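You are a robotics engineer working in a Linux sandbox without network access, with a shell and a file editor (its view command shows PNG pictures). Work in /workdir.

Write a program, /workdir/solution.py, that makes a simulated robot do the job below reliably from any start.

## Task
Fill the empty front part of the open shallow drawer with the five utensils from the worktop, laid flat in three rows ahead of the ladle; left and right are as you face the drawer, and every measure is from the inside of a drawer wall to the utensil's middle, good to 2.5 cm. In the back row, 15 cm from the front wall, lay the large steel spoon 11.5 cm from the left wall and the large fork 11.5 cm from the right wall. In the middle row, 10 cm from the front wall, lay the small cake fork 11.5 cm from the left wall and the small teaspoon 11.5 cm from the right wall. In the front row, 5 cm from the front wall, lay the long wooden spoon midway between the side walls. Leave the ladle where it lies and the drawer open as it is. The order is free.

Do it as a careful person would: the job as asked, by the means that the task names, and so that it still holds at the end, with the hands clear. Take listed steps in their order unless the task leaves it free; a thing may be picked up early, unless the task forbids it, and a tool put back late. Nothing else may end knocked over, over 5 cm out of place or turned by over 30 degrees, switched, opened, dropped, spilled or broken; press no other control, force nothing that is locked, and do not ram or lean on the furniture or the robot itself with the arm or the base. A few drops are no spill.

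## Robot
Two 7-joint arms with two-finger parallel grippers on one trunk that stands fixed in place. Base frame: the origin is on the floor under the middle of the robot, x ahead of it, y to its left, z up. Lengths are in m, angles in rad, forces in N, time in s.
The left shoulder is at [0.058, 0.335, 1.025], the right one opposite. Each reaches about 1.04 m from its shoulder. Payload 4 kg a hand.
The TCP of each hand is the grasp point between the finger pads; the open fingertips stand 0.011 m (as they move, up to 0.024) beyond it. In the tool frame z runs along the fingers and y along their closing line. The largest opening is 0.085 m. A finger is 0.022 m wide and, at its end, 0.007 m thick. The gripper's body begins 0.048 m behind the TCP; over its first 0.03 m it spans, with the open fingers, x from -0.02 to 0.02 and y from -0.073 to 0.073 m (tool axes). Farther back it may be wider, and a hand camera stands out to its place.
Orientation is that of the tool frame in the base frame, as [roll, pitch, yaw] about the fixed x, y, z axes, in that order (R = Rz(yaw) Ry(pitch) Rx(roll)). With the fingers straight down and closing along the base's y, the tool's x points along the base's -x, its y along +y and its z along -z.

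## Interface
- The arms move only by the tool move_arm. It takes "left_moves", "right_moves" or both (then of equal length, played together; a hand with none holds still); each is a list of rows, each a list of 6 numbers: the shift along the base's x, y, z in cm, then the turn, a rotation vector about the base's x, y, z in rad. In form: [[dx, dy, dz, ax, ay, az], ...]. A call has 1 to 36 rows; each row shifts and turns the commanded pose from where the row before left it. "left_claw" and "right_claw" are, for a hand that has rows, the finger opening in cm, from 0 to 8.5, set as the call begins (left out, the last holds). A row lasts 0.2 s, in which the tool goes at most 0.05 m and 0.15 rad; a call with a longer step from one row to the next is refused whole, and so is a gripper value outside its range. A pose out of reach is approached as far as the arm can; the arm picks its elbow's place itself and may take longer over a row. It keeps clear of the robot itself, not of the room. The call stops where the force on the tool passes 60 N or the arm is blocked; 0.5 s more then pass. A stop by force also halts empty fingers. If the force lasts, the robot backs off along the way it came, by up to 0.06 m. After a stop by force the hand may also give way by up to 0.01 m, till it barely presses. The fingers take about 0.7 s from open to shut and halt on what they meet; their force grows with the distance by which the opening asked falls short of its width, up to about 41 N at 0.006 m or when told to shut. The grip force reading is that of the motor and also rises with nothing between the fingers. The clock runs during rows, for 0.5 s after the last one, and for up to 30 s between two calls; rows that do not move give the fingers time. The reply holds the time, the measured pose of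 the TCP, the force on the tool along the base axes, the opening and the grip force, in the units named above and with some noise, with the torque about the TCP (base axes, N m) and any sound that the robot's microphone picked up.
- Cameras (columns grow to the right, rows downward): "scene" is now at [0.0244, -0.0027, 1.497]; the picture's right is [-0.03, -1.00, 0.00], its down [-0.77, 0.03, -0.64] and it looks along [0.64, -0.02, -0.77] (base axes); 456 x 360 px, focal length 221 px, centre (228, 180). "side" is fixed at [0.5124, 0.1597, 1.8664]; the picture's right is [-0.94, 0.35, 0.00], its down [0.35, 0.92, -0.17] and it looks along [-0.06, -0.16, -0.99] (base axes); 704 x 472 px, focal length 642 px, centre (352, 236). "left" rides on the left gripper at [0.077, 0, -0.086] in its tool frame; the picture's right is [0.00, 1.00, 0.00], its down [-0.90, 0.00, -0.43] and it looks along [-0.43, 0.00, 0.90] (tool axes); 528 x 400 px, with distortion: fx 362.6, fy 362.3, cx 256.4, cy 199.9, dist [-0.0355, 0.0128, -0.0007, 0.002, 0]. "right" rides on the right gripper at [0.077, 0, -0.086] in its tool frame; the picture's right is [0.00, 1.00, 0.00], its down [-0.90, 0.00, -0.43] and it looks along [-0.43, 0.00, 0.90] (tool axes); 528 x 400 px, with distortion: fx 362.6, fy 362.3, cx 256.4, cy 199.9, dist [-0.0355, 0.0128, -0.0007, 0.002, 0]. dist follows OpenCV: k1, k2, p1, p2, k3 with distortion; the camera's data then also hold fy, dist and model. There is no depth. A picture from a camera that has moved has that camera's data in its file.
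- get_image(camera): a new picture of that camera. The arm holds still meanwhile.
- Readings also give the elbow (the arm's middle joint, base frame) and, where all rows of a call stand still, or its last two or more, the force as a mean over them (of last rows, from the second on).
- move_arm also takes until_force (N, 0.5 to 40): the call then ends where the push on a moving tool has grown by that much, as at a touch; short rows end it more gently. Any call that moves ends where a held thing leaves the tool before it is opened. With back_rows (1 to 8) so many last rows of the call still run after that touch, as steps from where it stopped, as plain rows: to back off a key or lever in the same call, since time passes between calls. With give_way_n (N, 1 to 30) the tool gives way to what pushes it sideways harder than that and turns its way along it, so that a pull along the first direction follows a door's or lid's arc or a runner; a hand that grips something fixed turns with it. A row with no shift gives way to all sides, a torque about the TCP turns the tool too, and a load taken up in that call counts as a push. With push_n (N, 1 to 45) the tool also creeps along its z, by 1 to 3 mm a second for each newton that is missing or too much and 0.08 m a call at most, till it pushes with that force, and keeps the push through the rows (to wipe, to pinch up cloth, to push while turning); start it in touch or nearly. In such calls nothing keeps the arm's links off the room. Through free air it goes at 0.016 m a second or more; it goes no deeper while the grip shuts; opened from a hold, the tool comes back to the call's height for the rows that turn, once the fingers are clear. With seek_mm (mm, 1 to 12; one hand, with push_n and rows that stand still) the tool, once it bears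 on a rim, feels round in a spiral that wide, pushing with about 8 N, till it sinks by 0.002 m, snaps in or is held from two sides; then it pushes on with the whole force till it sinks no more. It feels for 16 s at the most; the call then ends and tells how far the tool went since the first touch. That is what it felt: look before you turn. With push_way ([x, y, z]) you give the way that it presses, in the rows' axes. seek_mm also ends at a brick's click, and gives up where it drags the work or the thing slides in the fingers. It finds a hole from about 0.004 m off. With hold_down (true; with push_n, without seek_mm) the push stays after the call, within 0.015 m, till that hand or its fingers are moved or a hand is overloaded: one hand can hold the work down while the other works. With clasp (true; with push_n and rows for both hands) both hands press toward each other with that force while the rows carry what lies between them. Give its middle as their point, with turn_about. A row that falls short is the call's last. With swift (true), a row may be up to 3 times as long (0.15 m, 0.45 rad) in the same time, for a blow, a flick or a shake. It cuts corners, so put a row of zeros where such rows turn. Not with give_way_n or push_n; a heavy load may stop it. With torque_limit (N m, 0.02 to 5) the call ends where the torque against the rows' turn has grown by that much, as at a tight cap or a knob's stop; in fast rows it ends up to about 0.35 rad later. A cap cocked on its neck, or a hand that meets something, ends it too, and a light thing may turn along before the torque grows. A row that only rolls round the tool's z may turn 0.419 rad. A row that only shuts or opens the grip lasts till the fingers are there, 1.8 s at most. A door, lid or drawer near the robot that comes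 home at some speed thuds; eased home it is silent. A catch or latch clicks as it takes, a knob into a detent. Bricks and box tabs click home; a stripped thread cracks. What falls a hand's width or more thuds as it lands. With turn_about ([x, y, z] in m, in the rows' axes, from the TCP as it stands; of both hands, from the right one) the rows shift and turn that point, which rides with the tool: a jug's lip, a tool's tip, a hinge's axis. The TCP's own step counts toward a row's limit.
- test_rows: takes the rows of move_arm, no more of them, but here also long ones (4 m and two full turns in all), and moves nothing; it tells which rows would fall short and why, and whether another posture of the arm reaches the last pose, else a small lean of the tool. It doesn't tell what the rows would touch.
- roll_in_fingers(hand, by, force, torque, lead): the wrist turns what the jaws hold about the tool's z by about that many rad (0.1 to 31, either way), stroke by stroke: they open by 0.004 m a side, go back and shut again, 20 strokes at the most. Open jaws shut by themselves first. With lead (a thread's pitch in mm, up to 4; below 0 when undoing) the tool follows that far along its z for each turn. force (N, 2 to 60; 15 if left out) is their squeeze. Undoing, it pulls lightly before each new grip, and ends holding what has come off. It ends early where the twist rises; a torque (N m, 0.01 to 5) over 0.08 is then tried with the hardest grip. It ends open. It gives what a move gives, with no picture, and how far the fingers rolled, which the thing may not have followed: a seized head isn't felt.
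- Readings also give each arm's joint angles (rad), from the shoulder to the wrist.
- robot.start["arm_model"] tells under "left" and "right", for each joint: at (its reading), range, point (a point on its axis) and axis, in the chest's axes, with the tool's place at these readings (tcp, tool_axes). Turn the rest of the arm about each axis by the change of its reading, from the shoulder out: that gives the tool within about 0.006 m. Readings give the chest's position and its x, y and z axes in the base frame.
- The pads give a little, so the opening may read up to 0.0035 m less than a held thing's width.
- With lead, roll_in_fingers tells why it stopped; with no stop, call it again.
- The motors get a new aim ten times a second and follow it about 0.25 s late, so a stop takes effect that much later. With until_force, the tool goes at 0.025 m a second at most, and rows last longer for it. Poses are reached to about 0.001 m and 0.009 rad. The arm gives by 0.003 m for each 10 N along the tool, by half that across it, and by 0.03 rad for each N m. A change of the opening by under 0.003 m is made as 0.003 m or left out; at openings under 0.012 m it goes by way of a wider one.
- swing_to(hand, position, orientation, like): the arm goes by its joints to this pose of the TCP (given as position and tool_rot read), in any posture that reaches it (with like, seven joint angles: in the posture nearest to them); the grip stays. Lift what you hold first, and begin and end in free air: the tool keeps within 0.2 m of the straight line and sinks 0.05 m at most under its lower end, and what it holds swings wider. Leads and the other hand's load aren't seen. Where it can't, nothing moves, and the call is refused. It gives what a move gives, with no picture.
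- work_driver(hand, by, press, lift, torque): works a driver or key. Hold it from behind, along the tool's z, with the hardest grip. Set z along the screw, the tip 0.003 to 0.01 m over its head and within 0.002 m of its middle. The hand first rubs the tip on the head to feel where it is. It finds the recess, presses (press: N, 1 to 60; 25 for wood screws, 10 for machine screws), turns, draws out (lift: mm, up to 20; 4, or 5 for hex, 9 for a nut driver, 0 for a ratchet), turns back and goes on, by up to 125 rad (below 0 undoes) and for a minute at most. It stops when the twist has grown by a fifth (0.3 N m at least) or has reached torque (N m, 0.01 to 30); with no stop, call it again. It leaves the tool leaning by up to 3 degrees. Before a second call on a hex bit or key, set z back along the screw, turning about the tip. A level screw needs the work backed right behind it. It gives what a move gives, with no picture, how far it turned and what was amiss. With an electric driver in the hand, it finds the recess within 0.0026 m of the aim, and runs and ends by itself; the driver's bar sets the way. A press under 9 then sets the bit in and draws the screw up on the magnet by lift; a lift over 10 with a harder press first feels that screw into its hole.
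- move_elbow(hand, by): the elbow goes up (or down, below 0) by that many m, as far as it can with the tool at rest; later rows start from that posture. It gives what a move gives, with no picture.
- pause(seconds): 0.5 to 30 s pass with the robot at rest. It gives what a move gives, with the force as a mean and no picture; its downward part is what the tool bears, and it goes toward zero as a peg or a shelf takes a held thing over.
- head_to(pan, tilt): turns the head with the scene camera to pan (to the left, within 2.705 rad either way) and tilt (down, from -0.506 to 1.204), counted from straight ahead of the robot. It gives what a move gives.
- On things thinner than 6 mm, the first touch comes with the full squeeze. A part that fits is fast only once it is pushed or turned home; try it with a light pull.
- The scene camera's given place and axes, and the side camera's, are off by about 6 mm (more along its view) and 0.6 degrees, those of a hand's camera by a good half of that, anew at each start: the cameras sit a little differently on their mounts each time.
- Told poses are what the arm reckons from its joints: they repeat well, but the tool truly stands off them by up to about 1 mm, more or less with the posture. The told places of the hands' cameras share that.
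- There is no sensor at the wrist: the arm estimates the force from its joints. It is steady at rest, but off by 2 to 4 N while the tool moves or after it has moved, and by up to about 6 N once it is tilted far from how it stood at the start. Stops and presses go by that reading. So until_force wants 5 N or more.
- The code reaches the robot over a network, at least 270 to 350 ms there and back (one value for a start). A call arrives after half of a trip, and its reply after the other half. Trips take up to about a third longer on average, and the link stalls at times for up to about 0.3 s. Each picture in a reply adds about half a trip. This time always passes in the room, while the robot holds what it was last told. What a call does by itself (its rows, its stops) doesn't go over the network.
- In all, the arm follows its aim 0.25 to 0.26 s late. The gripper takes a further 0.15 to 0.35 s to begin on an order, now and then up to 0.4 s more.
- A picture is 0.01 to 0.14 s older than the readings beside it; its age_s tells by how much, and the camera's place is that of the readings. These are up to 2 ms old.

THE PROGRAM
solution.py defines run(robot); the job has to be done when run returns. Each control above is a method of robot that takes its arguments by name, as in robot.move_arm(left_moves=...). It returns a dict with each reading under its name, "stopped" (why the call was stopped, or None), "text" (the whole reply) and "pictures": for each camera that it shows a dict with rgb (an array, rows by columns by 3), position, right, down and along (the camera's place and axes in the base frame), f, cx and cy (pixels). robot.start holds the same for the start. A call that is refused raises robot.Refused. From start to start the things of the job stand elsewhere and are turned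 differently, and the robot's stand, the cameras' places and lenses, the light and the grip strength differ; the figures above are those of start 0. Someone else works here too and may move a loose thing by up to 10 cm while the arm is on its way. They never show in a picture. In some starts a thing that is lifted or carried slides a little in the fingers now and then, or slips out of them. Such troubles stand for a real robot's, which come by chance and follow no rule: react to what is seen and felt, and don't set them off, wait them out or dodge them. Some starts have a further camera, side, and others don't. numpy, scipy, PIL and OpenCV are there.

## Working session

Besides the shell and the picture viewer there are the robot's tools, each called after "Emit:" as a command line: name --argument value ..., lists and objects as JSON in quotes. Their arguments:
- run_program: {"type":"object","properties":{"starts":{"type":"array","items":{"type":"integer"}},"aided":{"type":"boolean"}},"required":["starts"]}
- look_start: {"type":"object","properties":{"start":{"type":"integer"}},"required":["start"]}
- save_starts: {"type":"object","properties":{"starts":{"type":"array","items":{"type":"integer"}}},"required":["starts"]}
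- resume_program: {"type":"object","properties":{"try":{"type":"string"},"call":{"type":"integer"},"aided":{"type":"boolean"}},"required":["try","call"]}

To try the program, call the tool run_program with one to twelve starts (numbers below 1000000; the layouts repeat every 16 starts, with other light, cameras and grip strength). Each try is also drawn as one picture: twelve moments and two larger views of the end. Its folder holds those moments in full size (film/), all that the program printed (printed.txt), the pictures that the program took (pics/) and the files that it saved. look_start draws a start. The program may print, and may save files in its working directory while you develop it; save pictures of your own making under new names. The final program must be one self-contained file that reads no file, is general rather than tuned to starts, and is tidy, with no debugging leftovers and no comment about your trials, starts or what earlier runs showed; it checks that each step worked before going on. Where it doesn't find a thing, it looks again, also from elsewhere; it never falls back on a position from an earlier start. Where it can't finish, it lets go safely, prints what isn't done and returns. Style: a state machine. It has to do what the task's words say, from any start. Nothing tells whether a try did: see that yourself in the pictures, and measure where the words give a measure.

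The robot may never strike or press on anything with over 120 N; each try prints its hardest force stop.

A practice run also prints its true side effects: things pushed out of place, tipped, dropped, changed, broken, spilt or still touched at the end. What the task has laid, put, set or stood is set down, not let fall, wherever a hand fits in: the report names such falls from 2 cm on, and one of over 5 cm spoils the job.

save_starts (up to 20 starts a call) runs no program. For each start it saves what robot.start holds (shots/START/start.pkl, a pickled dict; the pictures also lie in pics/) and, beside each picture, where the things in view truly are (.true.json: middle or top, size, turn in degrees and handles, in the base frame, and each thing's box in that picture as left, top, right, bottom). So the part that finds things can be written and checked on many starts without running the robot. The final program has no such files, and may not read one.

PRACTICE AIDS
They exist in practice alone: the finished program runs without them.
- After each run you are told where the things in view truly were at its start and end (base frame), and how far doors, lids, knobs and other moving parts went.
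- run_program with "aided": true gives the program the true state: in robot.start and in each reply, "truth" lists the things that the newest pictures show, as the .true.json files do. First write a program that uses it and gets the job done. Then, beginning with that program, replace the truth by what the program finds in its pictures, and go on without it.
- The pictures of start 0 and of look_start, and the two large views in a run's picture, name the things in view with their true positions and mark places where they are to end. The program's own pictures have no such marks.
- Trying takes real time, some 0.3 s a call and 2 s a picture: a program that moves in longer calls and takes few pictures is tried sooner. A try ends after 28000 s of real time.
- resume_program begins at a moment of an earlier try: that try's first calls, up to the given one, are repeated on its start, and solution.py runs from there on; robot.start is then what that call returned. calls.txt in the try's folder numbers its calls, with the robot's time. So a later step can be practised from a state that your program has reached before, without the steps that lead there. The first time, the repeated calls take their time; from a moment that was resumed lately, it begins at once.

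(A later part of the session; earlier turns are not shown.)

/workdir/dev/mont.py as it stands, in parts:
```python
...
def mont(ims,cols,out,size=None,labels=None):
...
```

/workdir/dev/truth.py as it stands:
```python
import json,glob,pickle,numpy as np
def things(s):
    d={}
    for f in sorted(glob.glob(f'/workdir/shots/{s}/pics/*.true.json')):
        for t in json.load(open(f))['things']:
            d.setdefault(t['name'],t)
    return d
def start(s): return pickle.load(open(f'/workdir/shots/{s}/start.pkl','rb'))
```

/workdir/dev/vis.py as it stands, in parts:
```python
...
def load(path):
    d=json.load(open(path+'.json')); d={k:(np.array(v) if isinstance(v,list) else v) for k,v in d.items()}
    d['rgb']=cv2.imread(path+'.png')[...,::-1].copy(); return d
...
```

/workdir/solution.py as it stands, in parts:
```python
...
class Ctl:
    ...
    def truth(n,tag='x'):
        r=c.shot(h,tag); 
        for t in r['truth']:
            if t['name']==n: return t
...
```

View /workdir/dev/a.png

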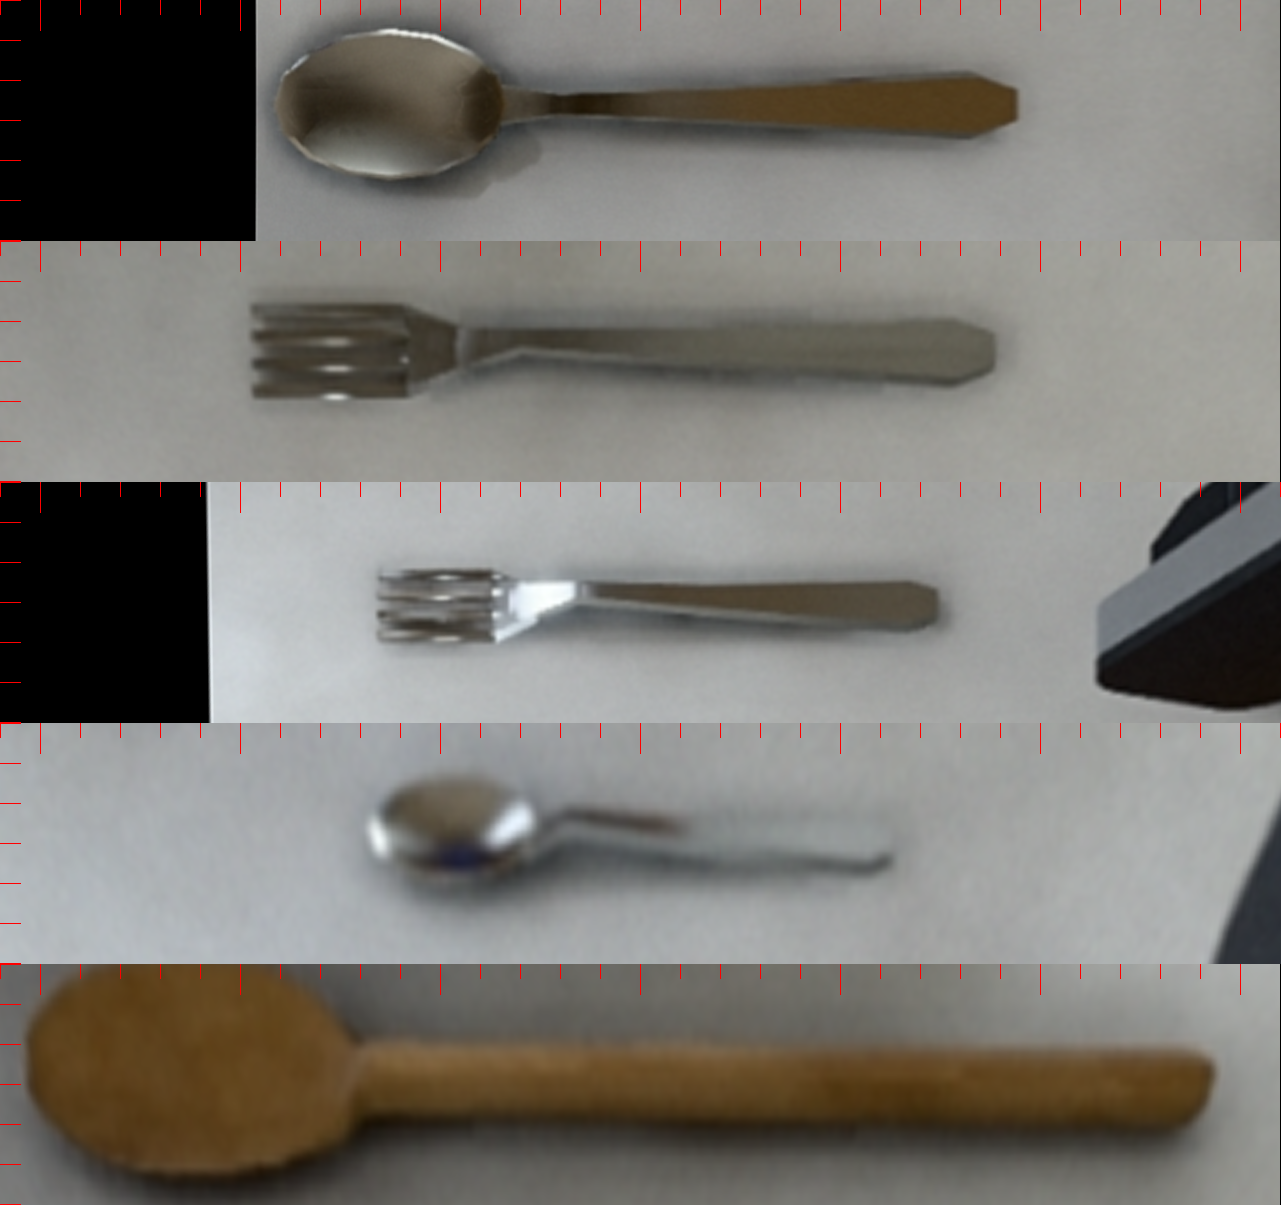

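```bash
cd /workdir; mkdir -p src; cat > src/10_models.py <<'E'
"""Lays the five utensils from the worktop in three rows in the open drawer.

The drawer and the utensils are found by fitting their outlines to the edges in the
hand cameras' pictures. A state machine then takes one utensil at a time, sets it down
by touch, and ends by measuring all five against the drawer's walls.

Lengths are in metres and angles in radians. A hand's pose is [x, y, z, yaw, roll, tilt]:
with roll and tilt zero the fingers point down and the camera is on the side `yaw`;
roll leans the hand about that direction, and tilt raises the camera's side.
"""
from dataclasses import dataclass, replace
from enum import Enum, auto
from itertools import product

import cv2
import numpy as np
from scipy.ndimage import map_coordinates
from scipy.optimize import minimize
from scipy.spatial.transform import Rotation

UP = np.array([0.0, 0.0, 1.0])
FINGERS_DOWN = np.diag([1.0, -1.0, -1.0])

# The drawer's shape: inner half width, and its walls' heights over the floor and thicknesses.
HALF_WIDTH = 0.2265
SIDE_HEIGHT, SIDE_THICKNESS = 0.070, 0.009
FRONT_HEIGHT, FRONT_THICKNESS = 0.090, 0.019
WORKTOP_THICKNESS, TRIM_WIDTH = 0.040, 0.016
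# The ladle may lie anywhere behind the back row, so the hand keeps out of this cylinder.
LADLE_DISTANCE, LADLE_RADIUS = 0.232, 0.037

FROM_SIDE_WALL = 0.115
WELL_PLACED, TOLERANCE, WELL_ALIGNED = 0.013, 0.025, np.radians(10)

FULL_OPENING = 0.085
RELEASE_GAP = 0.009
ARM_REACH, HAND_LENGTH = 0.715, 0.31
TRAVEL_HEIGHT = 0.04
HOVER_HEIGHT = 0.03
TOUCH_FORCE = 5.0
MAX_PICKS = 6


def wrap(angle, period=2 * np.pi):
    return (angle + period / 2) % period - period / 2


def heading(yaw):
    return np.array([np.cos(yaw), np.sin(yaw), 0.0])


def turn_about_z(yaw):
    return np.column_stack([heading(yaw), heading(yaw + np.pi / 2), UP])


def along_lines(corners, step):
    """Evenly spread points on a polyline, and its direction at each of them."""
    corners = np.asarray(corners, float)
    at = np.r_[0, np.cumsum(np.linalg.norm(np.diff(corners, axis=0), axis=1))]
    count = max(1, round(at[-1] / step))
    marks = (np.arange(count) + 0.5) * at[-1] / count
    piece = np.searchsorted(at, marks) - 1
    ways = (corners[piece + 1] - corners[piece]) / np.diff(at)[piece, None]
    return corners[piece] + ways * (marks - at[piece])[:, None], ways


# ---------------------------------------------------------------- the things


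class Utensil:
    """A utensil's shape and its place in the drawer.

    `profile` lists (distance from the middle toward the head, half width, height) from the
    handle's end to the head's. `grips` lists (distance, width), the surest first: the steel
    handles are wedges that squeeze out of the fingertips, so the heads are gripped.
    """

    def __init__(self, name, row, side, profile, grips):
        self.name, self.row, self.side, self.grips = name, row, side, grips
        self.profile = np.array(profile, float)
        self.length = self.profile[-1, 0] - self.profile[0, 0]
        loop = np.vstack([self.profile, self.profile[::-1] * [1, -1, 1], self.profile[:1]])
        self.outline, self.ways = along_lines(loop, 0.002)


def oval(start, end, half_width, height):
    angles = np.linspace(0.25, np.pi - 0.15, 11)
    middle, radius = (start + end) / 2, (end - start) / 2
    return [(middle - radius * np.cos(a), half_width * np.sin(a), height) for a in angles]


def steel_handle(scale):
    return [(-0.095 * scale, 0.004 * scale, 0.002), (-0.083 * scale, 0.008 * scale, 0.002),
            (0.025 * scale, 0.003 * scale, 0.009)]


def spoon_profile(scale):
    return steel_handle(scale) + oval(0.036 * scale, 0.0955 * scale, 0.019 * scale, 0.006)


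def fork_profile(scale):
    return steel_handle(scale) + [(0.043 * scale, 0.007 * scale, 0.004),
                                  (0.055 * scale, 0.012 * scale, 0.002),
                                  (0.095 * scale, 0.012 * scale, 0.004)]


# Back row first, so that the fingers never have to open between two laid rows.
UTENSILS = [
    Utensil("spoon", 0.15, 1, spoon_profile(1.0),
            [(0.063, 0.038), (0.053, 0.037), (0.078, 0.036)]),
    Utensil("fork", 0.15, -1, fork_profile(1.0),
            [(0.060, 0.024), (0.045, 0.024), (0.078, 0.024)]),
    Utensil("cake fork", 0.10, 1, fork_profile(0.763),
            [(0.047, 0.018), (0.035, 0.018), (0.058, 0.018), (0.0, 0.010)]),
    Utensil("teaspoon", 0.10, -1, spoon_profile(0.686),
            [(0.044, 0.026), (0.052, 0.026), (0.0, 0.010)]),
    Utensil("wooden spoon", 0.05, 0,
            [(-0.1495, 0.007, 0.006)] + oval(0.066, 0.1495, 0.024, 0.008),
            [(0.030, 0.013), (0.0, 0.013), (0.045, 0.013), (-0.03, 0.013), (0.108, 0.048)]),
]


@dataclass(frozen=True, eq=False)
class Sighting:
    """Where a utensil lies: its middle on the surface below it, and its head's direction."""
    utensil: Utensil
    middle: np.ndarray
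    yaw: float
    score: float = 0.0

    def point(self, distance):
        return self.middle + distance * heading(self.yaw)

    def outline(self):
        return self.middle + self.utensil.outline @ turn_about_z(self.yaw).T

    def shift_from(self, other):
        """How far the end that moved most lies from where it lay in the other sighting."""
        ends = (-self.utensil.length / 2, self.utensil.length / 2)
        return max(np.linalg.norm(self.point(s) - other.point(s)) for s in ends)


@dataclass(frozen=True)
class Kitchen:
    """The drawer and the worktop. Local axes: from the middle of the front wall's inside,
    u toward the back, v to the left, and z as in the base frame."""
    x: float
    y: float
    yaw: float
    floor: float
    top: float
    edge: float

    def to_base(self, local):
        return np.asarray(local) @ turn_about_z(self.yaw).T + [self.x, self.y, 0.0]

    def to_local(self, points):
        return (np.asarray(points) - [self.x, self.y, 0.0]) @ turn_about_z(self.yaw)

    def in_drawer(self, point):
        return point[2] < (self.floor + self.top) / 2

    def goal(self, utensil):
        return self.to_base([utensil.row, utensil.side * (HALF_WIDTH - FROM_SIDE_WALL), self.floor])

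    def misplacement(self, sighting):
        """Distance from the utensil's goal, and its angle to the row."""
        if not self.in_drawer(sighting.middle):
            return np.inf, np.inf
        distance = np.linalg.norm((sighting.middle - self.goal(sighting.utensil))[:2])
        return distance, abs(wrap(sighting.yaw - self.yaw - np.pi / 2, np.pi))

    def clearance(self, points):
        """Least distance of points in or over the drawer from its walls, worktop and ladle."""
        local = self.to_local(points).reshape(-1, 3)
        local[:, 1] = np.abs(local[:, 1])
        boxes = [((-FRONT_THICKNESS, -1, 0), (0, 1, self.floor + FRONT_HEIGHT)),
                 ((0, HALF_WIDTH, 0), (1, HALF_WIDTH + SIDE_THICKNESS, self.floor + SIDE_HEIGHT)),
                 ((self.edge, -1, self.top - WORKTOP_THICKNESS), (1, 1, self.top))]
        ladle = np.hypot(local[:, 0] - LADLE_DISTANCE, local[:, 2] - self.floor - LADLE_RADIUS)
        least = ladle.min() - LADLE_RADIUS
        for low, high in boxes:
            out = np.maximum(low - local, local - high)
            signed = np.linalg.norm(np.maximum(out, 0), axis=1) + np.minimum(out.max(axis=1), 0)
            least = min(least, signed.min())
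        return least


E
cat > src/20_arm.py <<'E'
# ---------------------------------------------------------------- the arms


class Blocked(Exception):
    """A move was stopped or fell short."""


class Dropped(Exception):
    """The held utensil has left the fingers."""


def tool_axes(pose):
    yaw, roll, tilt = pose[3:]
    return Rotation.from_euler("ZXY", [yaw, roll, -tilt]).as_matrix() @ FINGERS_DOWN


def tip_depth(opening):
    """How far the fingertips stand beyond the TCP; they swing on links 57 mm long."""
    return np.sqrt(0.0568 ** 2 - (opening / 2 - 0.0054) ** 2) - 0.0327


def hand_points(opening):
    """Points on the fingers, the hand's body and its camera, in tool axes."""
    half, tip = opening / 2, tip_depth(opening)
    finger = [(0.011, half + 0.007, tip), (0.011, half + 0.014, tip - 0.02),
              (0.014, half + 0.018, tip - 0.04), (0.018, half + 0.032, tip - 0.05),
              (0.020, 0.068, -0.072), (0.020, 0.066, -0.085), (0.035, 0.040, -0.095),
              (0.035, 0.040, -0.2)]
    body = [(0.02, 0, -0.048), (0.045, 0, -0.08), (0.045, 0, -0.2)]
    camera = [(0.045, 0.024, -0.10), (0.098, 0.024, -0.075), (0.11, 0.024, -0.105)]
    finger, body, camera = (along_lines(part, 0.005)[0] for part in (finger, body, camera))
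    return np.vstack([finger * [a, b, 1] for a in (1, -1) for b in (1, -1)]
                     + [body, body * [-1, 1, 1], camera, camera * [1, -1, 1]])


def touching_pose(point, angles, opening):
    """The pose with the fingers round a utensil lying at `point`, one tip on its surface."""
    x, y, z = tool_axes([0, 0, 0, *angles]).T
    tips_height = 0.011 * abs(x[2]) + (opening / 2 + 0.007) * abs(y[2])
    tips = point + 0.004 * UP + z * (tips_height - 0.004) / z[2]
    return np.r_[tips - z * tip_depth(opening), angles]


def raised(pose, height):
    """The pose drawn back to this much higher, in the plane in which the hand is rolled."""
    aside = heading(pose[3] + np.pi / 2) * np.tan(pose[4])
    return pose + np.r_[(UP - aside) * height, 0, 0, 0]


class Arm:
    def __init__(self, robot, name):
        self.robot, self.name = robot, name
        self.side = 1 if name == "left" else -1
        # With the camera on the inner side, the wrist can turn far either way.
        self.inward = -self.side * np.pi / 2
        self.shoulder = np.add(robot.start["chest position"],
                               robot.start["arm_model"][name]["point"][1])
        self.holding = False
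        self.camera_shift = np.zeros(3)
        self.read(robot.start)

    def read(self, reply):
        self.axes = Rotation.from_euler("xyz", reply[self.name + "_tool_rot"]).as_matrix()
        yaw, roll, pitch = Rotation.from_matrix(self.axes @ FINGERS_DOWN).as_euler("ZXY")
        self.pose = np.r_[reply[self.name + "_position"], self.near_inward(yaw), roll, -pitch]
        self.opening = reply[self.name + "_gripper_width"]
        self.squeeze = reply[self.name + "_grasp_force"]

    def near_inward(self, yaw):
        return self.inward + wrap(yaw - self.inward)

    def overreach(self, pose):
        """By how much the wrist would be too far from the shoulder."""
        wrist = pose[:3] - HAND_LENGTH * tool_axes(pose)[:, 2]
        return np.linalg.norm(wrist - self.shoulder) - ARM_REACH

    def send(self, rows, opening=None, **options):
        options[self.name + "_moves"] = [[float(value) for value in row] for row in rows]
        if opening is not None:
            options[self.name + "_claw"] = float(np.clip(opening * 100, 0, FULL_OPENING * 100))
        reply = self.robot.move_arm(**options)
        self.read(reply)
        stopped = reply["stopped"] or ""
        if self.holding and ("left the tool" in stopped or self.opening < 0.004):
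            self.holding = False
            raise Dropped
        return stopped

    @staticmethod
    def rows_through(path):
        turns = Rotation.from_matrix([tool_axes(pose) for pose in path])
        return np.hstack([np.diff(np.array(path)[:, :3], axis=0) * 100,
                          (turns[1:] * turns[:-1].inv()).as_rotvec()])

    def move(self, *goals, opening=None, exact=True):
        """Goes through the goals, starting and stopping gently at each."""
        stride = 0.02 if self.holding else 0.03
        path = [self.pose]
        for goal in goals:
            start, change = path[-1], goal - path[-1]
            count = int(max(np.linalg.norm(change[:3]) / stride, np.abs(change[3:]).sum() / 0.09)) + 1
            path += [start + change * (3 - 2 * k) * k * k for k in np.arange(1, count + 1) / count]
        rows = self.rows_through(path)
        for first in range(0, len(rows), 36):
            stopped = self.send(rows[first:first + 36], opening)
            if stopped:
                raise Blocked(stopped)
        miss = self.pose - goals[-1]
        if exact and (np.linalg.norm(miss[:3]) > 0.008 or np.abs(miss[3:]).max() > 0.06):
            raise Blocked("the pose is out of reach")

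    def feel_toward(self, goal):
        """Creeps toward the goal; tells whether the hand touched something on the way."""
        count = min(36, int(np.linalg.norm((goal - self.pose)[:3]) / 0.004) + 1)
        rows = self.rows_through(np.linspace(self.pose, goal, count + 1))
        return bool(self.send(rows, until_force=TOUCH_FORCE))

    def nudge(self, height):
        """Shifts the commanded pose, also against a surface."""
        self.send(self.rows_through([self.pose, raised(self.pose, height)]))

    def set_opening(self, opening):
        return self.send([np.zeros(6)], opening)

    def look(self):
        reply = self.robot.get_image(camera=self.name)
        self.read(reply)
        return View(reply["pictures"][self.name], self)

    def viewing_pose(self, point, distance, yaw=None):
        """A pose within reach from which the camera looks at a point from nearly above."""
        yaw = self.inward if yaw is None else yaw
        options = []
        for roll, tilt in product(np.radians(range(-35, 36, 5)), np.radians([-10, 0, 10, 20, 30])):
            axes = tool_axes([0, 0, 0, yaw, roll, tilt])
            sight = axes @ [-0.38, 0, 0.925]
            pose = np.r_[point - distance * sight - axes @ [0.077, 0, -0.086], yaw, roll, tilt]
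            options.append((100 * max(self.overreach(pose), 0) + sight[2], pose))
        return min(options, key=lambda option: option[0])[1]


E
cat > src/40_plan.py <<'E'
# ---------------------------------------------------------------- planning


@dataclass(frozen=True, eq=False)
class Grasp:
    arm: Arm
    distance: float  # of the grip from the utensil's middle, toward its head
    width: float
    opening: float
    flipped: bool  # the camera is on the handle's side
    pose: np.ndarray
    cost: float


def shortfall(have, want):
    """A cost that grows quickly as a clearance falls under what is wanted."""
    return (max(want - have, 0) / 0.004) ** 2


def drawer_clearance(kitchen, pose, points):
    placed = points @ tool_axes(pose).T
    return kitchen.clearance([placed + raised(pose, height)[:3]
                              for height in (0, 0.025, 0.05, 0.075, 0.1)])


def finger_clearance(point, yaw, opening, neighbours):
    """Distance between the open fingers' footprint and the other utensils."""
    if not len(neighbours):
        return np.inf
    local = np.abs((neighbours - point) @ turn_about_z(yaw))[:, :2]
    return (local - [0.012, opening / 2 + 0.010]).max(axis=1).min()


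def plan_placing(kitchen, grasp, utensil, distance):
    """The pose and cost of laying the utensil, rolled no more than the furniture demands."""
    arm, tilt = grasp.arm, grasp.pose[5]
    yaw = arm.inward + kitchen.yaw
    point = kitchen.goal(utensil) + heading(yaw) * (-distance if grasp.flipped else distance)
    points = hand_points(grasp.width + RELEASE_GAP)
    options = []
    for roll in np.radians(range(-24, 25, 4)):
        pose = touching_pose(point, (yaw, roll, tilt), grasp.width)
        cost = (shortfall(drawer_clearance(kitchen, pose, points), 0.015)
                + shortfall(-arm.overreach(pose), 0.0) + 2 * abs(roll))
        options.append((pose, cost))
    return min(options, key=lambda option: option[1])


def plan_grasp(kitchen, arms, sighting, others, failed_grips=()):
    """The best arm, grip, opening and lean for taking a utensil and laying it at its goal."""
    utensil, in_drawer = sighting.utensil, kitchen.in_drawer(sighting.middle)
    neighbours = [other.outline() for other in others
                  if kitchen.in_drawer(other.middle) == in_drawer]
    neighbours = np.vstack(neighbours) if neighbours else []
    options = []
    for rank, (distance, width) in enumerate(utensil.grips):
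        point = sighting.point(distance)
        crowding, opening = min(
            (shortfall(finger_clearance(point, sighting.yaw, width + gap, neighbours), 0.005)
             + 0.2 * shortfall(gap, 0.018), width + gap) for gap in (0.009, 0.012, 0.015, 0.018))
        grip_cost = 0.5 * rank + crowding + 1.2 * list(failed_grips).count(distance)
        for arm, flipped in product(arms, (False, True)):
            yaw = arm.near_inward(sighting.yaw + flipped * np.pi)
            if abs(yaw - arm.inward) > np.radians(100):
                continue
            for roll, tilt in product(np.radians(range(-32, 33, 4)), np.radians(range(-24, 25, 8))):
                pose = touching_pose(point, (yaw, roll, tilt), opening)
                overreach = arm.overreach(raised(pose, 0.005 + TRAVEL_HEIGHT))
                # A roll lifts one fingertip off the surface, the more so on a wide grip.
                cost = (grip_cost + shortfall(-overreach, 0.0) + 2 * overreach + 1.5 * abs(tilt)
                        + 2 * abs(roll) + (roll * (width + 0.007) / 0.004) ** 2)
                options.append(Grasp(arm, distance, width, opening, flipped, pose, cost))

    best, placing_costs = None, {}
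    for grasp in sorted(options, key=lambda option: option.cost):
        if best is not None and grasp.cost > best.cost:
            break
        key = grasp.arm.name, grasp.distance, grasp.flipped, grasp.pose[5]
        if key not in placing_costs:
            placing_costs[key] = plan_placing(kitchen, grasp, utensil, grasp.distance)[1]
        cost = grasp.cost + placing_costs[key]
        if in_drawer:
            cost += shortfall(drawer_clearance(kitchen, grasp.pose, hand_points(grasp.opening)), 0.01)
        if best is None or cost < best.cost:
            best = replace(grasp, cost=cost)
    return best


E
cat > dev/aided_job.py <<'E'
import pickle
LOG=[]
class View:
    def __init__(s,p,arm): s.p=p
class Spy:
    def __init__(s,r): s.r=r; s.start=r.start; s.Refused=r.Refused; s.truth={}; s.tag=''; s.note(r.start)
    def note(s,rep):
        for t in rep.get('truth') or []: s.truth[t['name']]=t
    def move_arm(s,**k):
        rep=s.r.move_arm(**k); s.t=rep['time']
        if rep['stopped'] and 'as much as was asked' not in rep['stopped']: print('   stop',rep['time'],rep['stopped'][:90])
        return rep
    def get_image(s,camera):
        rep=s.r.get_image(camera=camera); s.note(rep)
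        p=dict(rep['pictures'][camera]); p['png']=cv2.imencode('.png',p.pop('rgb'))[1]
        LOG.append((s.tag,camera,p,{k:v for k,v in rep.items() if k not in('pictures','text')}))
        return rep
def run(robot):
    robot=Spy(robot)
    try: job(robot)
    finally: pickle.dump(LOG,open('log.pkl','wb'))
def job(robot):
    arms=[Arm(robot,'left'),Arm(robot,'right')]
    d=robot.truth['pan unit drawer']['top']
    K=Kitchen(d[0]-0.232,d[1],0.0,0.764,0.9,0.22)
    def sight(u):
        t=robot.truth[u.name]; c=np.array(t['centre']); c[2]=K.top if c[2]>0.86 else K.floor
        return Sighting(u,c,np.radians(t['yaw']))
    def look(a,tag): robot.tag=tag; return a.look()
    def park(a): a.move(np.array([0.33,0.42*a.side,1.10,a.inward,0,0]),opening=FULL_OPENING)
    def inhand(a,u,tag):
        look(a,tag+':'+u.name); t=robot.truth[u.name]
        print('  ',tag,np.round((np.array(t['centre'])-a.pose[:3])@a.axes,4),'yaw',round(np.degrees(wrap(np.radians(t['yaw'])-a.pose[3],np.pi)),1),'tilt',t['tilt'],'w',a.opening,a.squeeze)
    park(arms[1])
    for a in arms:
        for x,y,z,dist in [(0.36,0.12,0.8,0.42),(0.60,0.22,0.9,0.29),(0.60,0.02,0.9,0.29)]:
            a.move(a.viewing_pose(np.array([x,y*a.side,z]),dist),opening=FULL_OPENING,exact=False); look(a,'survey')
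        park(a)
    active=None
    for u in UTENSILS:
      for attempt in range(4):
        try:
            others=[sight(o) for o in UTENSILS if o is not u]
            g=plan_grasp(K,arms,sight(u),others); a=g.arm
            if active not in (None,a): park(active)
            active=a
            s=sight(u); deep=K.in_drawer(s.middle)
            a.move(a.viewing_pose(s.middle,0.36 if deep else 0.25,g.pose[3]),opening=FULL_OPENING,exact=False); look(a,'first:'+u.name)
            for k in range(3):
                s2=sight(u)
                if s2.shift_from(s)>0.003: print('   MOVED',u.name,k,robot.t,s2.middle-s.middle,np.degrees(s2.yaw-s.yaw))
                elif k: break
                s=s2
                g=plan_grasp(K,[a],s,[sight(o) for o in UTENSILS if o is not u])
                a.move(raised(g.pose,K.top-s.middle[2]+0.06),raised(g.pose,HOVER_HEIGHT),opening=g.opening); look(a,'hover:'+u.name)
            print(u.name,a.name,'t',robot.t,'grip',g.distance,'open',round(g.opening,3),'ang',np.degrees(g.pose[3:]).round(),'cost',round(g.cost,2))
            a.move(raised(g.pose,0.01))
            touched=a.feel_toward(raised(g.pose,-0.008)); dz=a.pose[2]-g.pose[2]
            a.nudge(-0.003-(g.opening-g.width)/2*abs(np.sin(g.pose[4])))
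            a.set_opening(0.0); print('   touch',touched,round(dz,4),'w',a.opening,a.squeeze)
            a.holding=True
            lift=raised(g.pose,K.top-s.middle[2]+TRAVEL_HEIGHT+0.005)
            a.move(raised(g.pose,0.015),lift,exact=False)
            inhand(a,u,'lifted')
            place,cost=plan_placing(K,g,u,g.distance)
            above=raised(place,K.top-K.floor+TRAVEL_HEIGHT)
            way=[above]
            if not deep:
                loc=K.to_local(above[:3]); loc[0]=min(K.to_local(lift[:3])[0],K.edge+0.06)
                way.insert(0,np.r_[K.to_base(loc),above[3],0,above[5]])
            a.move(*way); inhand(a,u,'above')
            a.move(raised(place,HOVER_HEIGHT)); inhand(a,u,'low')
            touched=a.feel_toward(raised(place,-0.008)); dz=a.pose[2]-place[2]
            a.nudge(0.002); inhand(a,u,'down'); a.holding=False
            a.set_opening(a.opening+RELEASE_GAP)
            a.move(raised(place,HOVER_HEIGHT),above)
            a.move(a.viewing_pose(K.goal(u),0.34),opening=FULL_OPENING); look(a,'laid:'+u.name)
            t=robot.truth[u.name]
            print('   placed roll',np.degrees(place[4]).round(),'cost',round(cost,2),touched,round(dz,4),'err',np.round(sight(u).middle-K.goal(u),4),t['yaw'],t['tilt'],t['foot_top_z'])
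            break
        except Dropped:
            print('   DROPPED',robot.t,a.pose[:3].round(3))
            p=a.pose.copy(); a.move(raised(p,max(0,K.top+0.08-p[2])))
            for z in (K.top,K.floor):
                if (K.to_local(p[:3])[0]>K.edge-0.03) if z==K.top else (K.to_local(p[:3])[0]<K.edge+0.03):
                    a.move(a.viewing_pose(np.r_[p[:2],z],0.34),opening=FULL_OPENING,exact=False); look(a,'dropped:'+u.name)
            print('   ',robot.truth[u.name])
    for a in (active,[x for x in arms if x is not active][0]):
        a.move(a.viewing_pose(K.to_base([0.11,0.08*a.side,K.floor]),0.40),opening=FULL_OPENING); look(a,'final'); park(a)
    print('end',robot.t)
E
cat src/10_models.py src/20_arm.py src/40_plan.py dev/aided_job.py > solution.py
cat > dev/plantest.py <<'E'
import sys,time; sys.path[:0]=['/workdir','/workdir/dev']
from solution import *
from truth import things,start
class R: pass
for s in (0,1,4,8,14):
    r=R(); r.start=start(s); arms=[Arm(r,'left'),Arm(r,'right')]; T=things(s); d=T['pan unit drawer']['top']
    K=Kitchen(d[0]-0.232,d[1],0.0,0.764,0.9,0.22)
    S=[Sighting(u,np.r_[T[u.name]['centre'][:2],0.9],-np.pi/2) for u in UTENSILS]
    for i,x in enumerate(S):
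        t=time.time(); g=plan_grasp(K,arms,x,S[i+1:]); p,c=plan_placing(K,g,x.utensil,g.distance)
        print(s,x.utensil.name,g.arm.name,g.distance,round(g.opening,3),np.degrees(g.pose[3:]).round(),round(g.cost,2),'| place',np.degrees(p[4]).round(),round(drawer_clearance(K,p,hand_points(g.width+RELEASE_GAP)),4),'%.1fs'%(time.time()-t))
E
python3 dev/plantest.py
```

```text
0 spoon left 0.063 0.056 [-90.   0.   0.] 0.37 | place 16.0 0.0159 0.1s
0 fork left 0.06 0.042 [-90.   0.   0.] 0.36 | place 12.0 0.0159 0.1s
0 cake fork right 0.047 0.036 [90.  0.  0.] -0.27 | place 0.0 0.0334 0.1s
0 teaspoon right 0.044 0.044 [90.  0.  0.] -0.14 | place 0.0 0.0328 0.0s
0 wooden spoon right 0.03 0.031 [90.  0. 24.] 1.31 | place 20.0 0.0182 0.1s
1 spoon left 0.063 0.056 [-90.   0.   0.] 0.42 | place 16.0 0.0159 0.1s
1 fork left 0.06 0.042 [-90.   0.   0.] 0.49 | place 12.0 0.0159 0.1s
1 cake fork right 0.047 0.036 [90.  0.  0.] -0.21 | place 0.0 0.0334 0.1s
1 teaspoon right 0.044 0.041 [90.  0.  0.] 0.17 | place 0.0 0.0328 0.1s
1 wooden spoon right 0.03 0.031 [90. -8.  8.] 1.59 | place 16.0 0.0153 0.1s
4 spoon left 0.063 0.056 [-90.   0.   0.] 0.43 | place 16.0 0.0159 0.1s
4 fork left 0.06 0.042 [-90.   0.   0.] 0.39 | place 12.0 0.0159 0.1s
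4 cake fork right 0.047 0.036 [90.  0.  0.] -0.17 | place 0.0 0.0334 0.1s
4 teaspoon right 0.044 0.044 [90.  0.  0.] 0.02 | place 0.0 0.0328 0.1s
4 wooden spoon left 0.03 0.031 [-90.   8.  16.] 1.85 | place -16.0 0.0137 0.1s
8 spoon left 0.063 0.056 [-90.   0.   0.] 0.41 | place 16.0 0.0159 0.1s
8 fork left 0.06 0.042 [-90.   0.   0.] 0.29 | place 12.0 0.0159 0.1s
8 cake fork right 0.047 0.036 [90.  0.  0.] -0.24 | place 0.0 0.0334 0.1s
8 teaspoon right 0.044 0.044 [90.  0.  0.] -0.16 | place 0.0 0.0328 0.0s
8 wooden spoon right 0.03 0.031 [90.  0.  0.] 0.57 | place 16.0 0.0163 0.1s
14 spoon left 0.063 0.056 [-90.   0.   0.] 0.18 | place 16.0 0.0159 0.1s
14 fork left 0.06 0.042 [-90.   0.   0.] 0.19 | place 12.0 0.0159 0.1s
14 cake fork right 0.047 0.036 [90.  0.  0.] -0.42 | place 0.0 0.0334 0.1s
14 teaspoon right 0.044 0.044 [90.  0.  0.] -0.28 | place 0.0 0.0328 0.1s
14 wooden spoon right 0.03 0.031 [90.  0.  0.] 0.48 | place 16.0 0.0163 0.1s
```

```bash
cd /workdir; sed -i 's/0.33,0.42\*a.side,1.10/0.30,0.50*a.side,1.12/' dev/aided_job.py; cat src/10_models.py src/20_arm.py src/40_plan.py dev/aided_job.py > solution.py
```

```text
(no output)
```

Emit:
run_program --starts '[1,9]' --aided true

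```text
start 1: the program crashed; ended at 10 s after 3 calls; force stops 0; side effects: none; picture: runs/008_start1/film.png
truly, at the start (base frame, m): spoon middle [0.616, 0.179, 0.905], turned -90.0 degrees; pan unit drawer top [0.543, -0.049, 0.764], turned -90.0 degrees; fork middle [0.685, 0.15, 0.905], turned -90.0 degrees; cake fork middle [0.6, -0.17, 0.905], turned -90.0 degrees; teaspoon middle [0.7, -0.11, 0.905], turned -90.0 degrees; wooden spoon middle [0.756, -0.08, 0.908], turned -90.0 degrees; utensil drawer middle [0.5, -0.049, 0.784], slid to 0.26 (shut 0.0, open 0.384); dishwasher power button middle [0.544, -0.353, 0.818], slid to -0.0 (shut 0.0, open 0.004); ladle middle [0.543, -0.114, 0.801], turned -90.0 degrees; dishwasher dial middle [0.535, -0.452, 0.818], turned to 0.0 degrees (shut 0.0, open 120.0)
truly, at the end (base frame, m): spoon middle [0.616, 0.179, 0.905], turned -90.0 degrees; pan unit drawer top [0.543, -0.049, 0.764], turned -90.0 degrees; fork middle [0.685, 0.15, 0.905], turned -90.0 degrees; cake fork middle [0.6, -0.17, 0.905], turned -90.0 degrees; teaspoon middle [0.7, -0.11, 0.905], turned -90.0 degrees; wooden spoon middle [0.756, -0.08, 0.908], turned -90.0 degrees; dishwasher dial middle [0.535, -0.452, 0.818], turned to 0.0 degrees (shut 0.0, open 120.0); utensil drawer middle [0.5, -0.049, 0.784], slid to 0.26 (shut 0.0, open 0.384)
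truly, parts that move: utensil drawer slides from 0 (shut) to 384 (open) mm: 260 at the start, 260 to 260 on the way, 260 at the end; dishwasher power button slides from 0 (shut) to 4 (open) mm: -0 at the start, -0 to -0 on the way, -0 at the end; dishwasher dial turns from 0 (shut) to 120 (open) degrees: 0 at the start, 0 to 0 on the way, 0 at the end
Traceback (most recent call last):
  File "solution.py", line 437, in run
    try: job(robot)
         ~~~^^^^^^^
  File "solution.py", line 454, in job
    a.move(a.viewing_pose(np.array([x,y*a.side,z]),dist),opening=FULL_OPENING,exact=False); look(a,'survey')
                                                                                            ~~~~^^^^^^^^^^^^
  File "solution.py", line 446, in look
    def look(a,tag): robot.tag=tag; return a.look()
                                           ~~~~~~^^
  File "solution.py", line 315, in look
    self.read(reply)
    ~~~~~~~~~^^^^^^^
  File "solution.py", line 251, in read
    self.axes = Rotation.from_euler("xyz", reply[self.name + "_tool_rot"]).as_matrix()
                                           ~~~~~^^^^^^^^^^^^^^^^^^^^^^^^^
KeyError: 'left_tool_rot'

start 9: the program crashed; ended at 10 s after 3 calls; force stops 0; side effects: none; picture: runs/008_start9/film.png
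truly, at the start (base frame, m): spoon middle [0.513, 0.224, 0.905], turned -90.0 degrees; pan unit drawer top [0.443, 0.001, 0.764], turned -90.0 degrees; fork middle [0.561, 0.261, 0.905], turned -90.0 degrees; cake fork middle [0.508, -0.095, 0.905], turned -90.0 degrees; teaspoon middle [0.581, -0.049, 0.905], turned -90.0 degrees; wooden spoon middle [0.648, -0.019, 0.908], turned -90.0 degrees; ladle middle [0.443, 0.06, 0.801], turned -90.0 degrees; utensil drawer middle [0.4, 0.001, 0.784], slid to 0.26 (shut 0.0, open 0.384); dishwasher dial middle [0.435, -0.402, 0.818], turned to 0.0 degrees (shut 0.0, open 120.0)
truly, at the end (base frame, m): spoon middle [0.513, 0.224, 0.905], turned -90.0 degrees; pan unit drawer top [0.443, 0.001, 0.764], turned -90.0 degrees; fork middle [0.561, 0.261, 0.905], turned -90.0 degrees; cake fork middle [0.508, -0.095, 0.905], turned -90.0 degrees; teaspoon middle [0.581, -0.049, 0.905], turned -90.0 degrees; wooden spoon middle [0.648, -0.019, 0.908], turned -90.0 degrees; dishwasher dial middle [0.435, -0.402, 0.818], turned to 0.0 degrees (shut 0.0, open 120.0); utensil drawer middle [0.4, 0.001, 0.784], slid to 0.26 (shut 0.0, open 0.384); ladle middle [0.443, 0.06, 0.801], turned -90.0 degrees
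truly, parts that move: utensil drawer slides from 0 (shut) to 384 (open) mm: 260 at the start, 260 to 260 on the way, 260 at the end; dishwasher dial turns from 0 (shut) to 120 (open) degrees: 0 at the start, 0 to 0 on the way, 0 at the end
Traceback (most recent call last):
  File "solution.py", line 437, in run
    try: job(robot)
         ~~~^^^^^^^
  File "solution.py", line 454, in job
    a.move(a.viewing_pose(np.array([x,y*a.side,z]),dist),opening=FULL_OPENING,exact=False); look(a,'survey')
                                                                                            ~~~~^^^^^^^^^^^^
  File "solution.py", line 446, in look
    def look(a,tag): robot.tag=tag; return a.look()
                                           ~~~~~~^^
  File "solution.py", line 315, in look
    self.read(reply)
    ~~~~~~~~~^^^^^^^
  File "solution.py", line 251, in read
    self.axes = Rotation.from_euler("xyz", reply[self.name + "_tool_rot"]).as_matrix()
                                           ~~~~~^^^^^^^^^^^^^^^^^^^^^^^^^
KeyError: 'left_tool_rot'
```

```bash
cd /workdir; python3 - <<'E'
s=open('src/20_arm.py').read()
s=s.replace('''        reply = self.robot.get_image(camera=self.name)
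        self.read(reply)
        return View(reply["pictures"][self.name], self)''','''        return View(self.robot.get_image(camera=self.name)["pictures"][self.name], self)''')
open('src/20_arm.py','w').write(s)
s=open('dev/aided_job.py').read()
s=s.replace("rep=s.r.move_arm(**k); s.t=rep['time']","rep=s.r.move_arm(**k); s.t=rep['time']; s.last={k:v for k,v in rep.items() if k not in('pictures','text','truth')}")
s=s.replace("{k:v for k,v in rep.items() if k not in('pictures','text')}))","dict(s.last,truth=rep.get('truth'),known=dict(s.truth))))")
open('dev/aided_job.py','w').write(s)
E
cat src/10_models.py src/20_arm.py src/40_plan.py dev/aided_job.py > solution.py
```

```text
(no output)
```

Emit:
run_program --starts '[1,9]' --aided true

```text
start 1: the program crashed; ended at 89 s after 47 calls; force stops 0; side effects: fork is still touched; picture: runs/009_start1/film.png
truly, at the start (base frame, m): spoon middle [0.616, 0.179, 0.905], turned -90.0 degrees; pan unit drawer top [0.543, -0.049, 0.764], turned -90.0 degrees; fork middle [0.685, 0.15, 0.905], turned -90.0 degrees; cake fork middle [0.6, -0.17, 0.905], turned -90.0 degrees; teaspoon middle [0.7, -0.11, 0.905], turned -90.0 degrees; wooden spoon middle [0.756, -0.08, 0.908], turned -90.0 degrees; utensil drawer middle [0.5, -0.049, 0.784], slid to 0.26 (shut 0.0, open 0.384); dishwasher power button middle [0.544, -0.353, 0.818], slid to -0.0 (shut 0.0, open 0.004); ladle middle [0.543, -0.114, 0.801], turned -90.0 degrees; dishwasher dial middle [0.535, -0.452, 0.818], turned to 0.0 degrees (shut 0.0, open 120.0)
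truly, at the end (base frame, m): spoon middle [0.458, 0.062, 0.769], turned -91.0 degrees; pan unit drawer top [0.544, -0.049, 0.764], turned -90.0 degrees; fork middle [0.644, 0.017, 0.946], turned -91.0 degrees; cake fork middle [0.6, -0.17, 0.905], turned -90.0 degrees; teaspoon middle [0.7, -0.11, 0.905], turned -90.0 degrees; wooden spoon middle [0.756, -0.08, 0.908], turned -90.0 degrees; utensil drawer middle [0.501, -0.049, 0.784], slid to 0.259 (shut 0.0, open 0.384); ladle middle [0.544, -0.114, 0.801], turned -90.0 degrees; kitchen roll stand middle [0.95, -0.08, 1.072], turned -90.0 degrees; kitchen roll middle [0.95, -0.08, 1.026], turned -90.0 degrees; dishwasher dial middle [0.535, -0.452, 0.818], turned to 0.0 degrees (shut 0.0, open 120.0)
truly, parts that move: utensil drawer slides from 0 (shut) to 384 (open) mm: 260 at the start, 259 to 260 on the way, 259 at the end; dishwasher power button slides from 0 (shut) to 4 (open) mm: -0 at the start, -0 to -0 on the way, -0 at the end; dishwasher dial turns from 0 (shut) to 120 (open) degrees: 0 at the start, 0 to 0 on the way, 0 at the end; foil drawer slides from 0 (shut) to 384 (open) mm: 0 at the start, 0 to 0 on the way, 0 at the end; cooker oven dial turns from 0 (shut) to 260 (open) degrees: -0 at the start, -0 to -0 on the way, -0 at the end
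spoon left t 43.3 grip 0.063 open 0.056 ang [-90.   0.   0.] cost 0.42
   touch True 0.0006 w 0.0374 29.9
   lifted [-0.0633 -0.0004  0.0181] yaw 0.1 tilt 0 w 0.0374 29.7
   above [-0.0637  0.0008  0.0192] yaw -0.0 tilt 16 w 0.0374 29.9
   low [-0.0635  0.0009  0.0179] yaw -0.1 tilt 16 w 0.0374 29.9
   down [-0.0634  0.0008  0.0203] yaw -1.1 tilt 7 w 0.0371 29.9
   placed roll 16.0 cost 0.56 True -0.0 err [-0.003  -0.0005  0.    ] -91.0 0 [0.764, 0.774]
fork left t 77.2 grip 0.06 open 0.042 ang [-90.   0.   0.] cost 0.49
   touch True 0.0005 w 0.0242 29.5
   lifted [-0.0599 -0.0005  0.0184] yaw -0.8 tilt 0 w 0.0242 30.1
Traceback (most recent call last):
  File "solution.py", line 435, in run
    try: job(robot)
         ~~~^^^^^^^
  File "solution.py", line 486, in job
    a.move(*way); inhand(a,u,'above')
    ~~~~~~^^^^^^
  File "solution.py", line 298, in move
    raise Blocked("the pose is out of reach")
<run_path>.Blocked: the pose is out of reach

start 9: the program ran to its end; ended at 226 s after 129 calls; force stops 0; side effects: none; picture: runs/009_start9/film.png
truly, at the start (base frame, m): spoon middle [0.513, 0.224, 0.905], turned -90.0 degrees; pan unit drawer top [0.443, 0.001, 0.764], turned -90.0 degrees; fork middle [0.561, 0.261, 0.905], turned -90.0 degrees; cake fork middle [0.508, -0.095, 0.905], turned -90.0 degrees; teaspoon middle [0.581, -0.049, 0.905], turned -90.0 degrees; wooden spoon middle [0.648, -0.019, 0.908], turned -90.0 degrees; ladle middle [0.443, 0.06, 0.801], turned -90.0 degrees; utensil drawer middle [0.4, 0.001, 0.784], slid to 0.26 (shut 0.0, open 0.384); dishwasher dial middle [0.435, -0.402, 0.818], turned to 0.0 degrees (shut 0.0, open 120.0)
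truly, at the end (base frame, m): spoon middle [0.361, 0.114, 0.769], turned -91.0 degrees; pan unit drawer top [0.443, 0.001, 0.764], turned -90.0 degrees; fork middle [0.362, -0.111, 0.769], turned -90.0 degrees; cake fork middle [0.311, 0.111, 0.769], turned -90.0 degrees; teaspoon middle [0.311, -0.111, 0.769], turned -90.0 degrees; wooden spoon middle [0.261, 0.0, 0.772], turned -90.0 degrees; dishwasher dial middle [0.435, -0.402, 0.818], turned to 0.0 degrees (shut 0.0, open 120.0); cooker front right knob middle [-0.043, 0.582, 0.842], turned to 180.0 degrees (shut 180.0, open 0.0)
truly, parts that move: utensil drawer slides from 0 (shut) to 384 (open) mm: 260 at the start, 259.9 to 260 on the way, 259.9 at the end; dishwasher dial turns from 0 (shut) to 120 (open) degrees: 0 at the start, 0 to 0 on the way, 0 at the end; foil drawer slides from 0 (shut) to 384 (open) mm: 0 at the start, 0 to 0 on the way, 0 at the end; cooker front right knob turns from 180 (shut) to 0 (open) degrees: 180 at the start, 180 to 180 on the way, 180 at the end; pan cupboard door turns from 0 (shut) to 100 (open) degrees: 0 at the start, 0 to 0 on the way, 0 at the end; dishwasher power button slides from 0 (shut) to 4 (open) mm: -0 at the start, -0 to -0 on the way, -0 at the end
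spoon left t 41.1 grip 0.078 open 0.054 ang [-90.   0.   0.] cost 1.24
   touch True -0.0007 w 0.0372 25.1
   lifted [-0.0786 -0.0001  0.017 ] yaw 0.1 tilt 0 w 0.0372 25.1
   above [-0.0792 -0.001   0.018 ] yaw -0.3 tilt 16 w 0.0372 25.2
   low [-0.0791 -0.0002  0.0181] yaw -0.0 tilt 16 w 0.0372 25.2
   down [-0.0785 -0.0004  0.0188] yaw -0.1 tilt 16 w 0.0372 25.2
   placed roll 16.0 cost 0.56 True -0.0011 err [0.     0.0015 0.    ] -91.0 0 [0.764, 0.774]
fork left t 74.3 grip 0.06 open 0.042 ang [-90.   0.   0.] cost 0.15
   touch True -0.0006 w 0.024 24.5
   lifted [-0.0605 -0.0002  0.0185] yaw -0.1 tilt 1 w 0.024 24.8
   above [-0.0596 -0.0009  0.0186] yaw 0.0 tilt 12 w 0.024 24.4
   low [-0.0599 -0.0003  0.0177] yaw 0.0 tilt 12 w 0.024 24.6
   down [-0.0597 -0.0014  0.0185] yaw 0.0 tilt 12 w 0.024 25.2
   placed roll 12.0 cost 0.42 True -0.0011 err [ 0.001  -0.0005  0.    ] -90.0 0 [0.764, 0.774]
   MOVED cake fork 1 115.7 [-0.04  -0.051  0.   ] 3.0000000000000044
cake fork right t 118.1 grip 0.047 open 0.036 ang [93.  0.  0.] cost -0.42
   touch True 0.0004 w 0.0184 24.8
   lifted [ 0.0466 -0.0002  0.0199] yaw 0.3 tilt 0 w 0.0184 25.1
   above [ 0.0451 -0.0012  0.0195] yaw -0.2 tilt 0 w 0.0184 24.5
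   low [ 0.0456 -0.0012  0.0196] yaw -0.2 tilt 0 w 0.0184 25.1
   down [ 0.0456 -0.0008  0.0191] yaw 0.3 tilt 0 w 0.0184 24.6
   placed roll 0.0 cost 0.0 True 0.0001 err [ 0.     -0.0015  0.    ] -90.0 0 [0.764, 0.774]
teaspoon right t 151.2 grip 0.044 open 0.044 ang [90.  0.  0.] cost -0.17
   touch True 0.0006 w 0.0256 25.0
   lifted [0.0433 0.0001 0.0193] yaw -1.0 tilt 0 w 0.0256 25.0
   above [ 0.0437 -0.0008  0.0202] yaw -1.0 tilt 1 w 0.0256 24.7
   low [ 0.0437 -0.0003  0.0193] yaw -0.9 tilt 0 w 0.0256 25.4
   down [ 0.0436 -0.0007  0.0191] yaw -0.9 tilt 0 w 0.0256 24.5
   placed roll 0.0 cost 0.0 True 0.0003 err [ 0.     -0.0005  0.    ] -90.0 0 [0.764, 0.774]
wooden spoon right t 184.0 grip 0.03 open 0.031 ang [90.  0.  0.] cost 0.53
   touch True 0.0005 w 0.0112 24.0
   lifted [ 0.0292 -0.0008  0.0162] yaw 0.3 tilt 1 w 0.0112 25.2
   above [ 0.0285 -0.0007  0.0161] yaw -0.0 tilt 17 w 0.0112 24.8
   low [ 0.0281 -0.0017  0.0158] yaw -0.0 tilt 17 w 0.0112 25.0
   down [ 0.0288 -0.0017  0.0171] yaw -0.0 tilt 17 w 0.0112 24.7
   placed roll 16.0 cost 0.56 True -0.0011 err [ 0.    -0.001  0.   ] -90.0 13 [0.759, 0.785]
end 225.7
```

```bash
cd /workdir; cat > dev/logs.py <<'E'
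import pickle,cv2,numpy as np
def load_log(d):
    L=pickle.load(open(f'/workdir/runs/{d}/log.pkl','rb')); out=[]
    for tag,cam,p,r in L:
        p=dict(p); p['rgb']=cv2.imdecode(p.pop('png'),1); out.append((tag,cam,p,r))
    return out
E
python3 - <<'E'
import sys; sys.path.insert(0,'dev')
from logs import *; from mont import mont
L=load_log('009_start9')
for tag,cam,p,r in L[-4:]:
    print(tag,r['time'],[t for t in r['truth'] if t['name']=='wooden spoon'])
sel=[l for l in L if l[0] in('survey','final') or l[0] in('first:wooden spoon','hover:wooden spoon','low:wooden spoon','low:spoon')]
mont([l[2]['rgb'] for l in sel],4,'dev/a.png',labels=[l[0]+' '+l[1] for l in sel],size=(422,320))
E
```

```text
down:wooden spoon 204.6 [{'name': 'wooden spoon', 'centre': [0.262, 0.0, 0.776], 'size': [0.299, 0.048, 0.016], 'yaw': -90.0, 'tilt': 17, 'foot_top_z': [0.761, 0.791], 'handles': [[0.262, 0.059, 0.775]]}]
laid:wooden spoon 211.3 [{'name': 'wooden spoon', 'centre': [0.261, 0.0, 0.772], 'size': [0.299, 0.048, 0.016], 'yaw': -90.0, 'tilt': 13, 'foot_top_z': [0.759, 0.785], 'handles': [[0.26, 0.059, 0.77]]}]
final 213.5 [{'name': 'wooden spoon', 'centre': [0.261, 0.0, 0.772], 'size': [0.299, 0.048, 0.016], 'yaw': -90.0, 'tilt': 13, 'foot_top_z': [0.759, 0.785], 'handles': [[0.26, 0.059, 0.77]]}]
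final 221.5 [{'name': 'wooden spoon', 'centre': [0.261, 0.0, 0.772], 'size': [0.299, 0.048, 0.016], 'yaw': -90.0, 'tilt': 13, 'foot_top_z': [0.759, 0.785], 'handles': [[0.26, 0.059, 0.77]]}]
```

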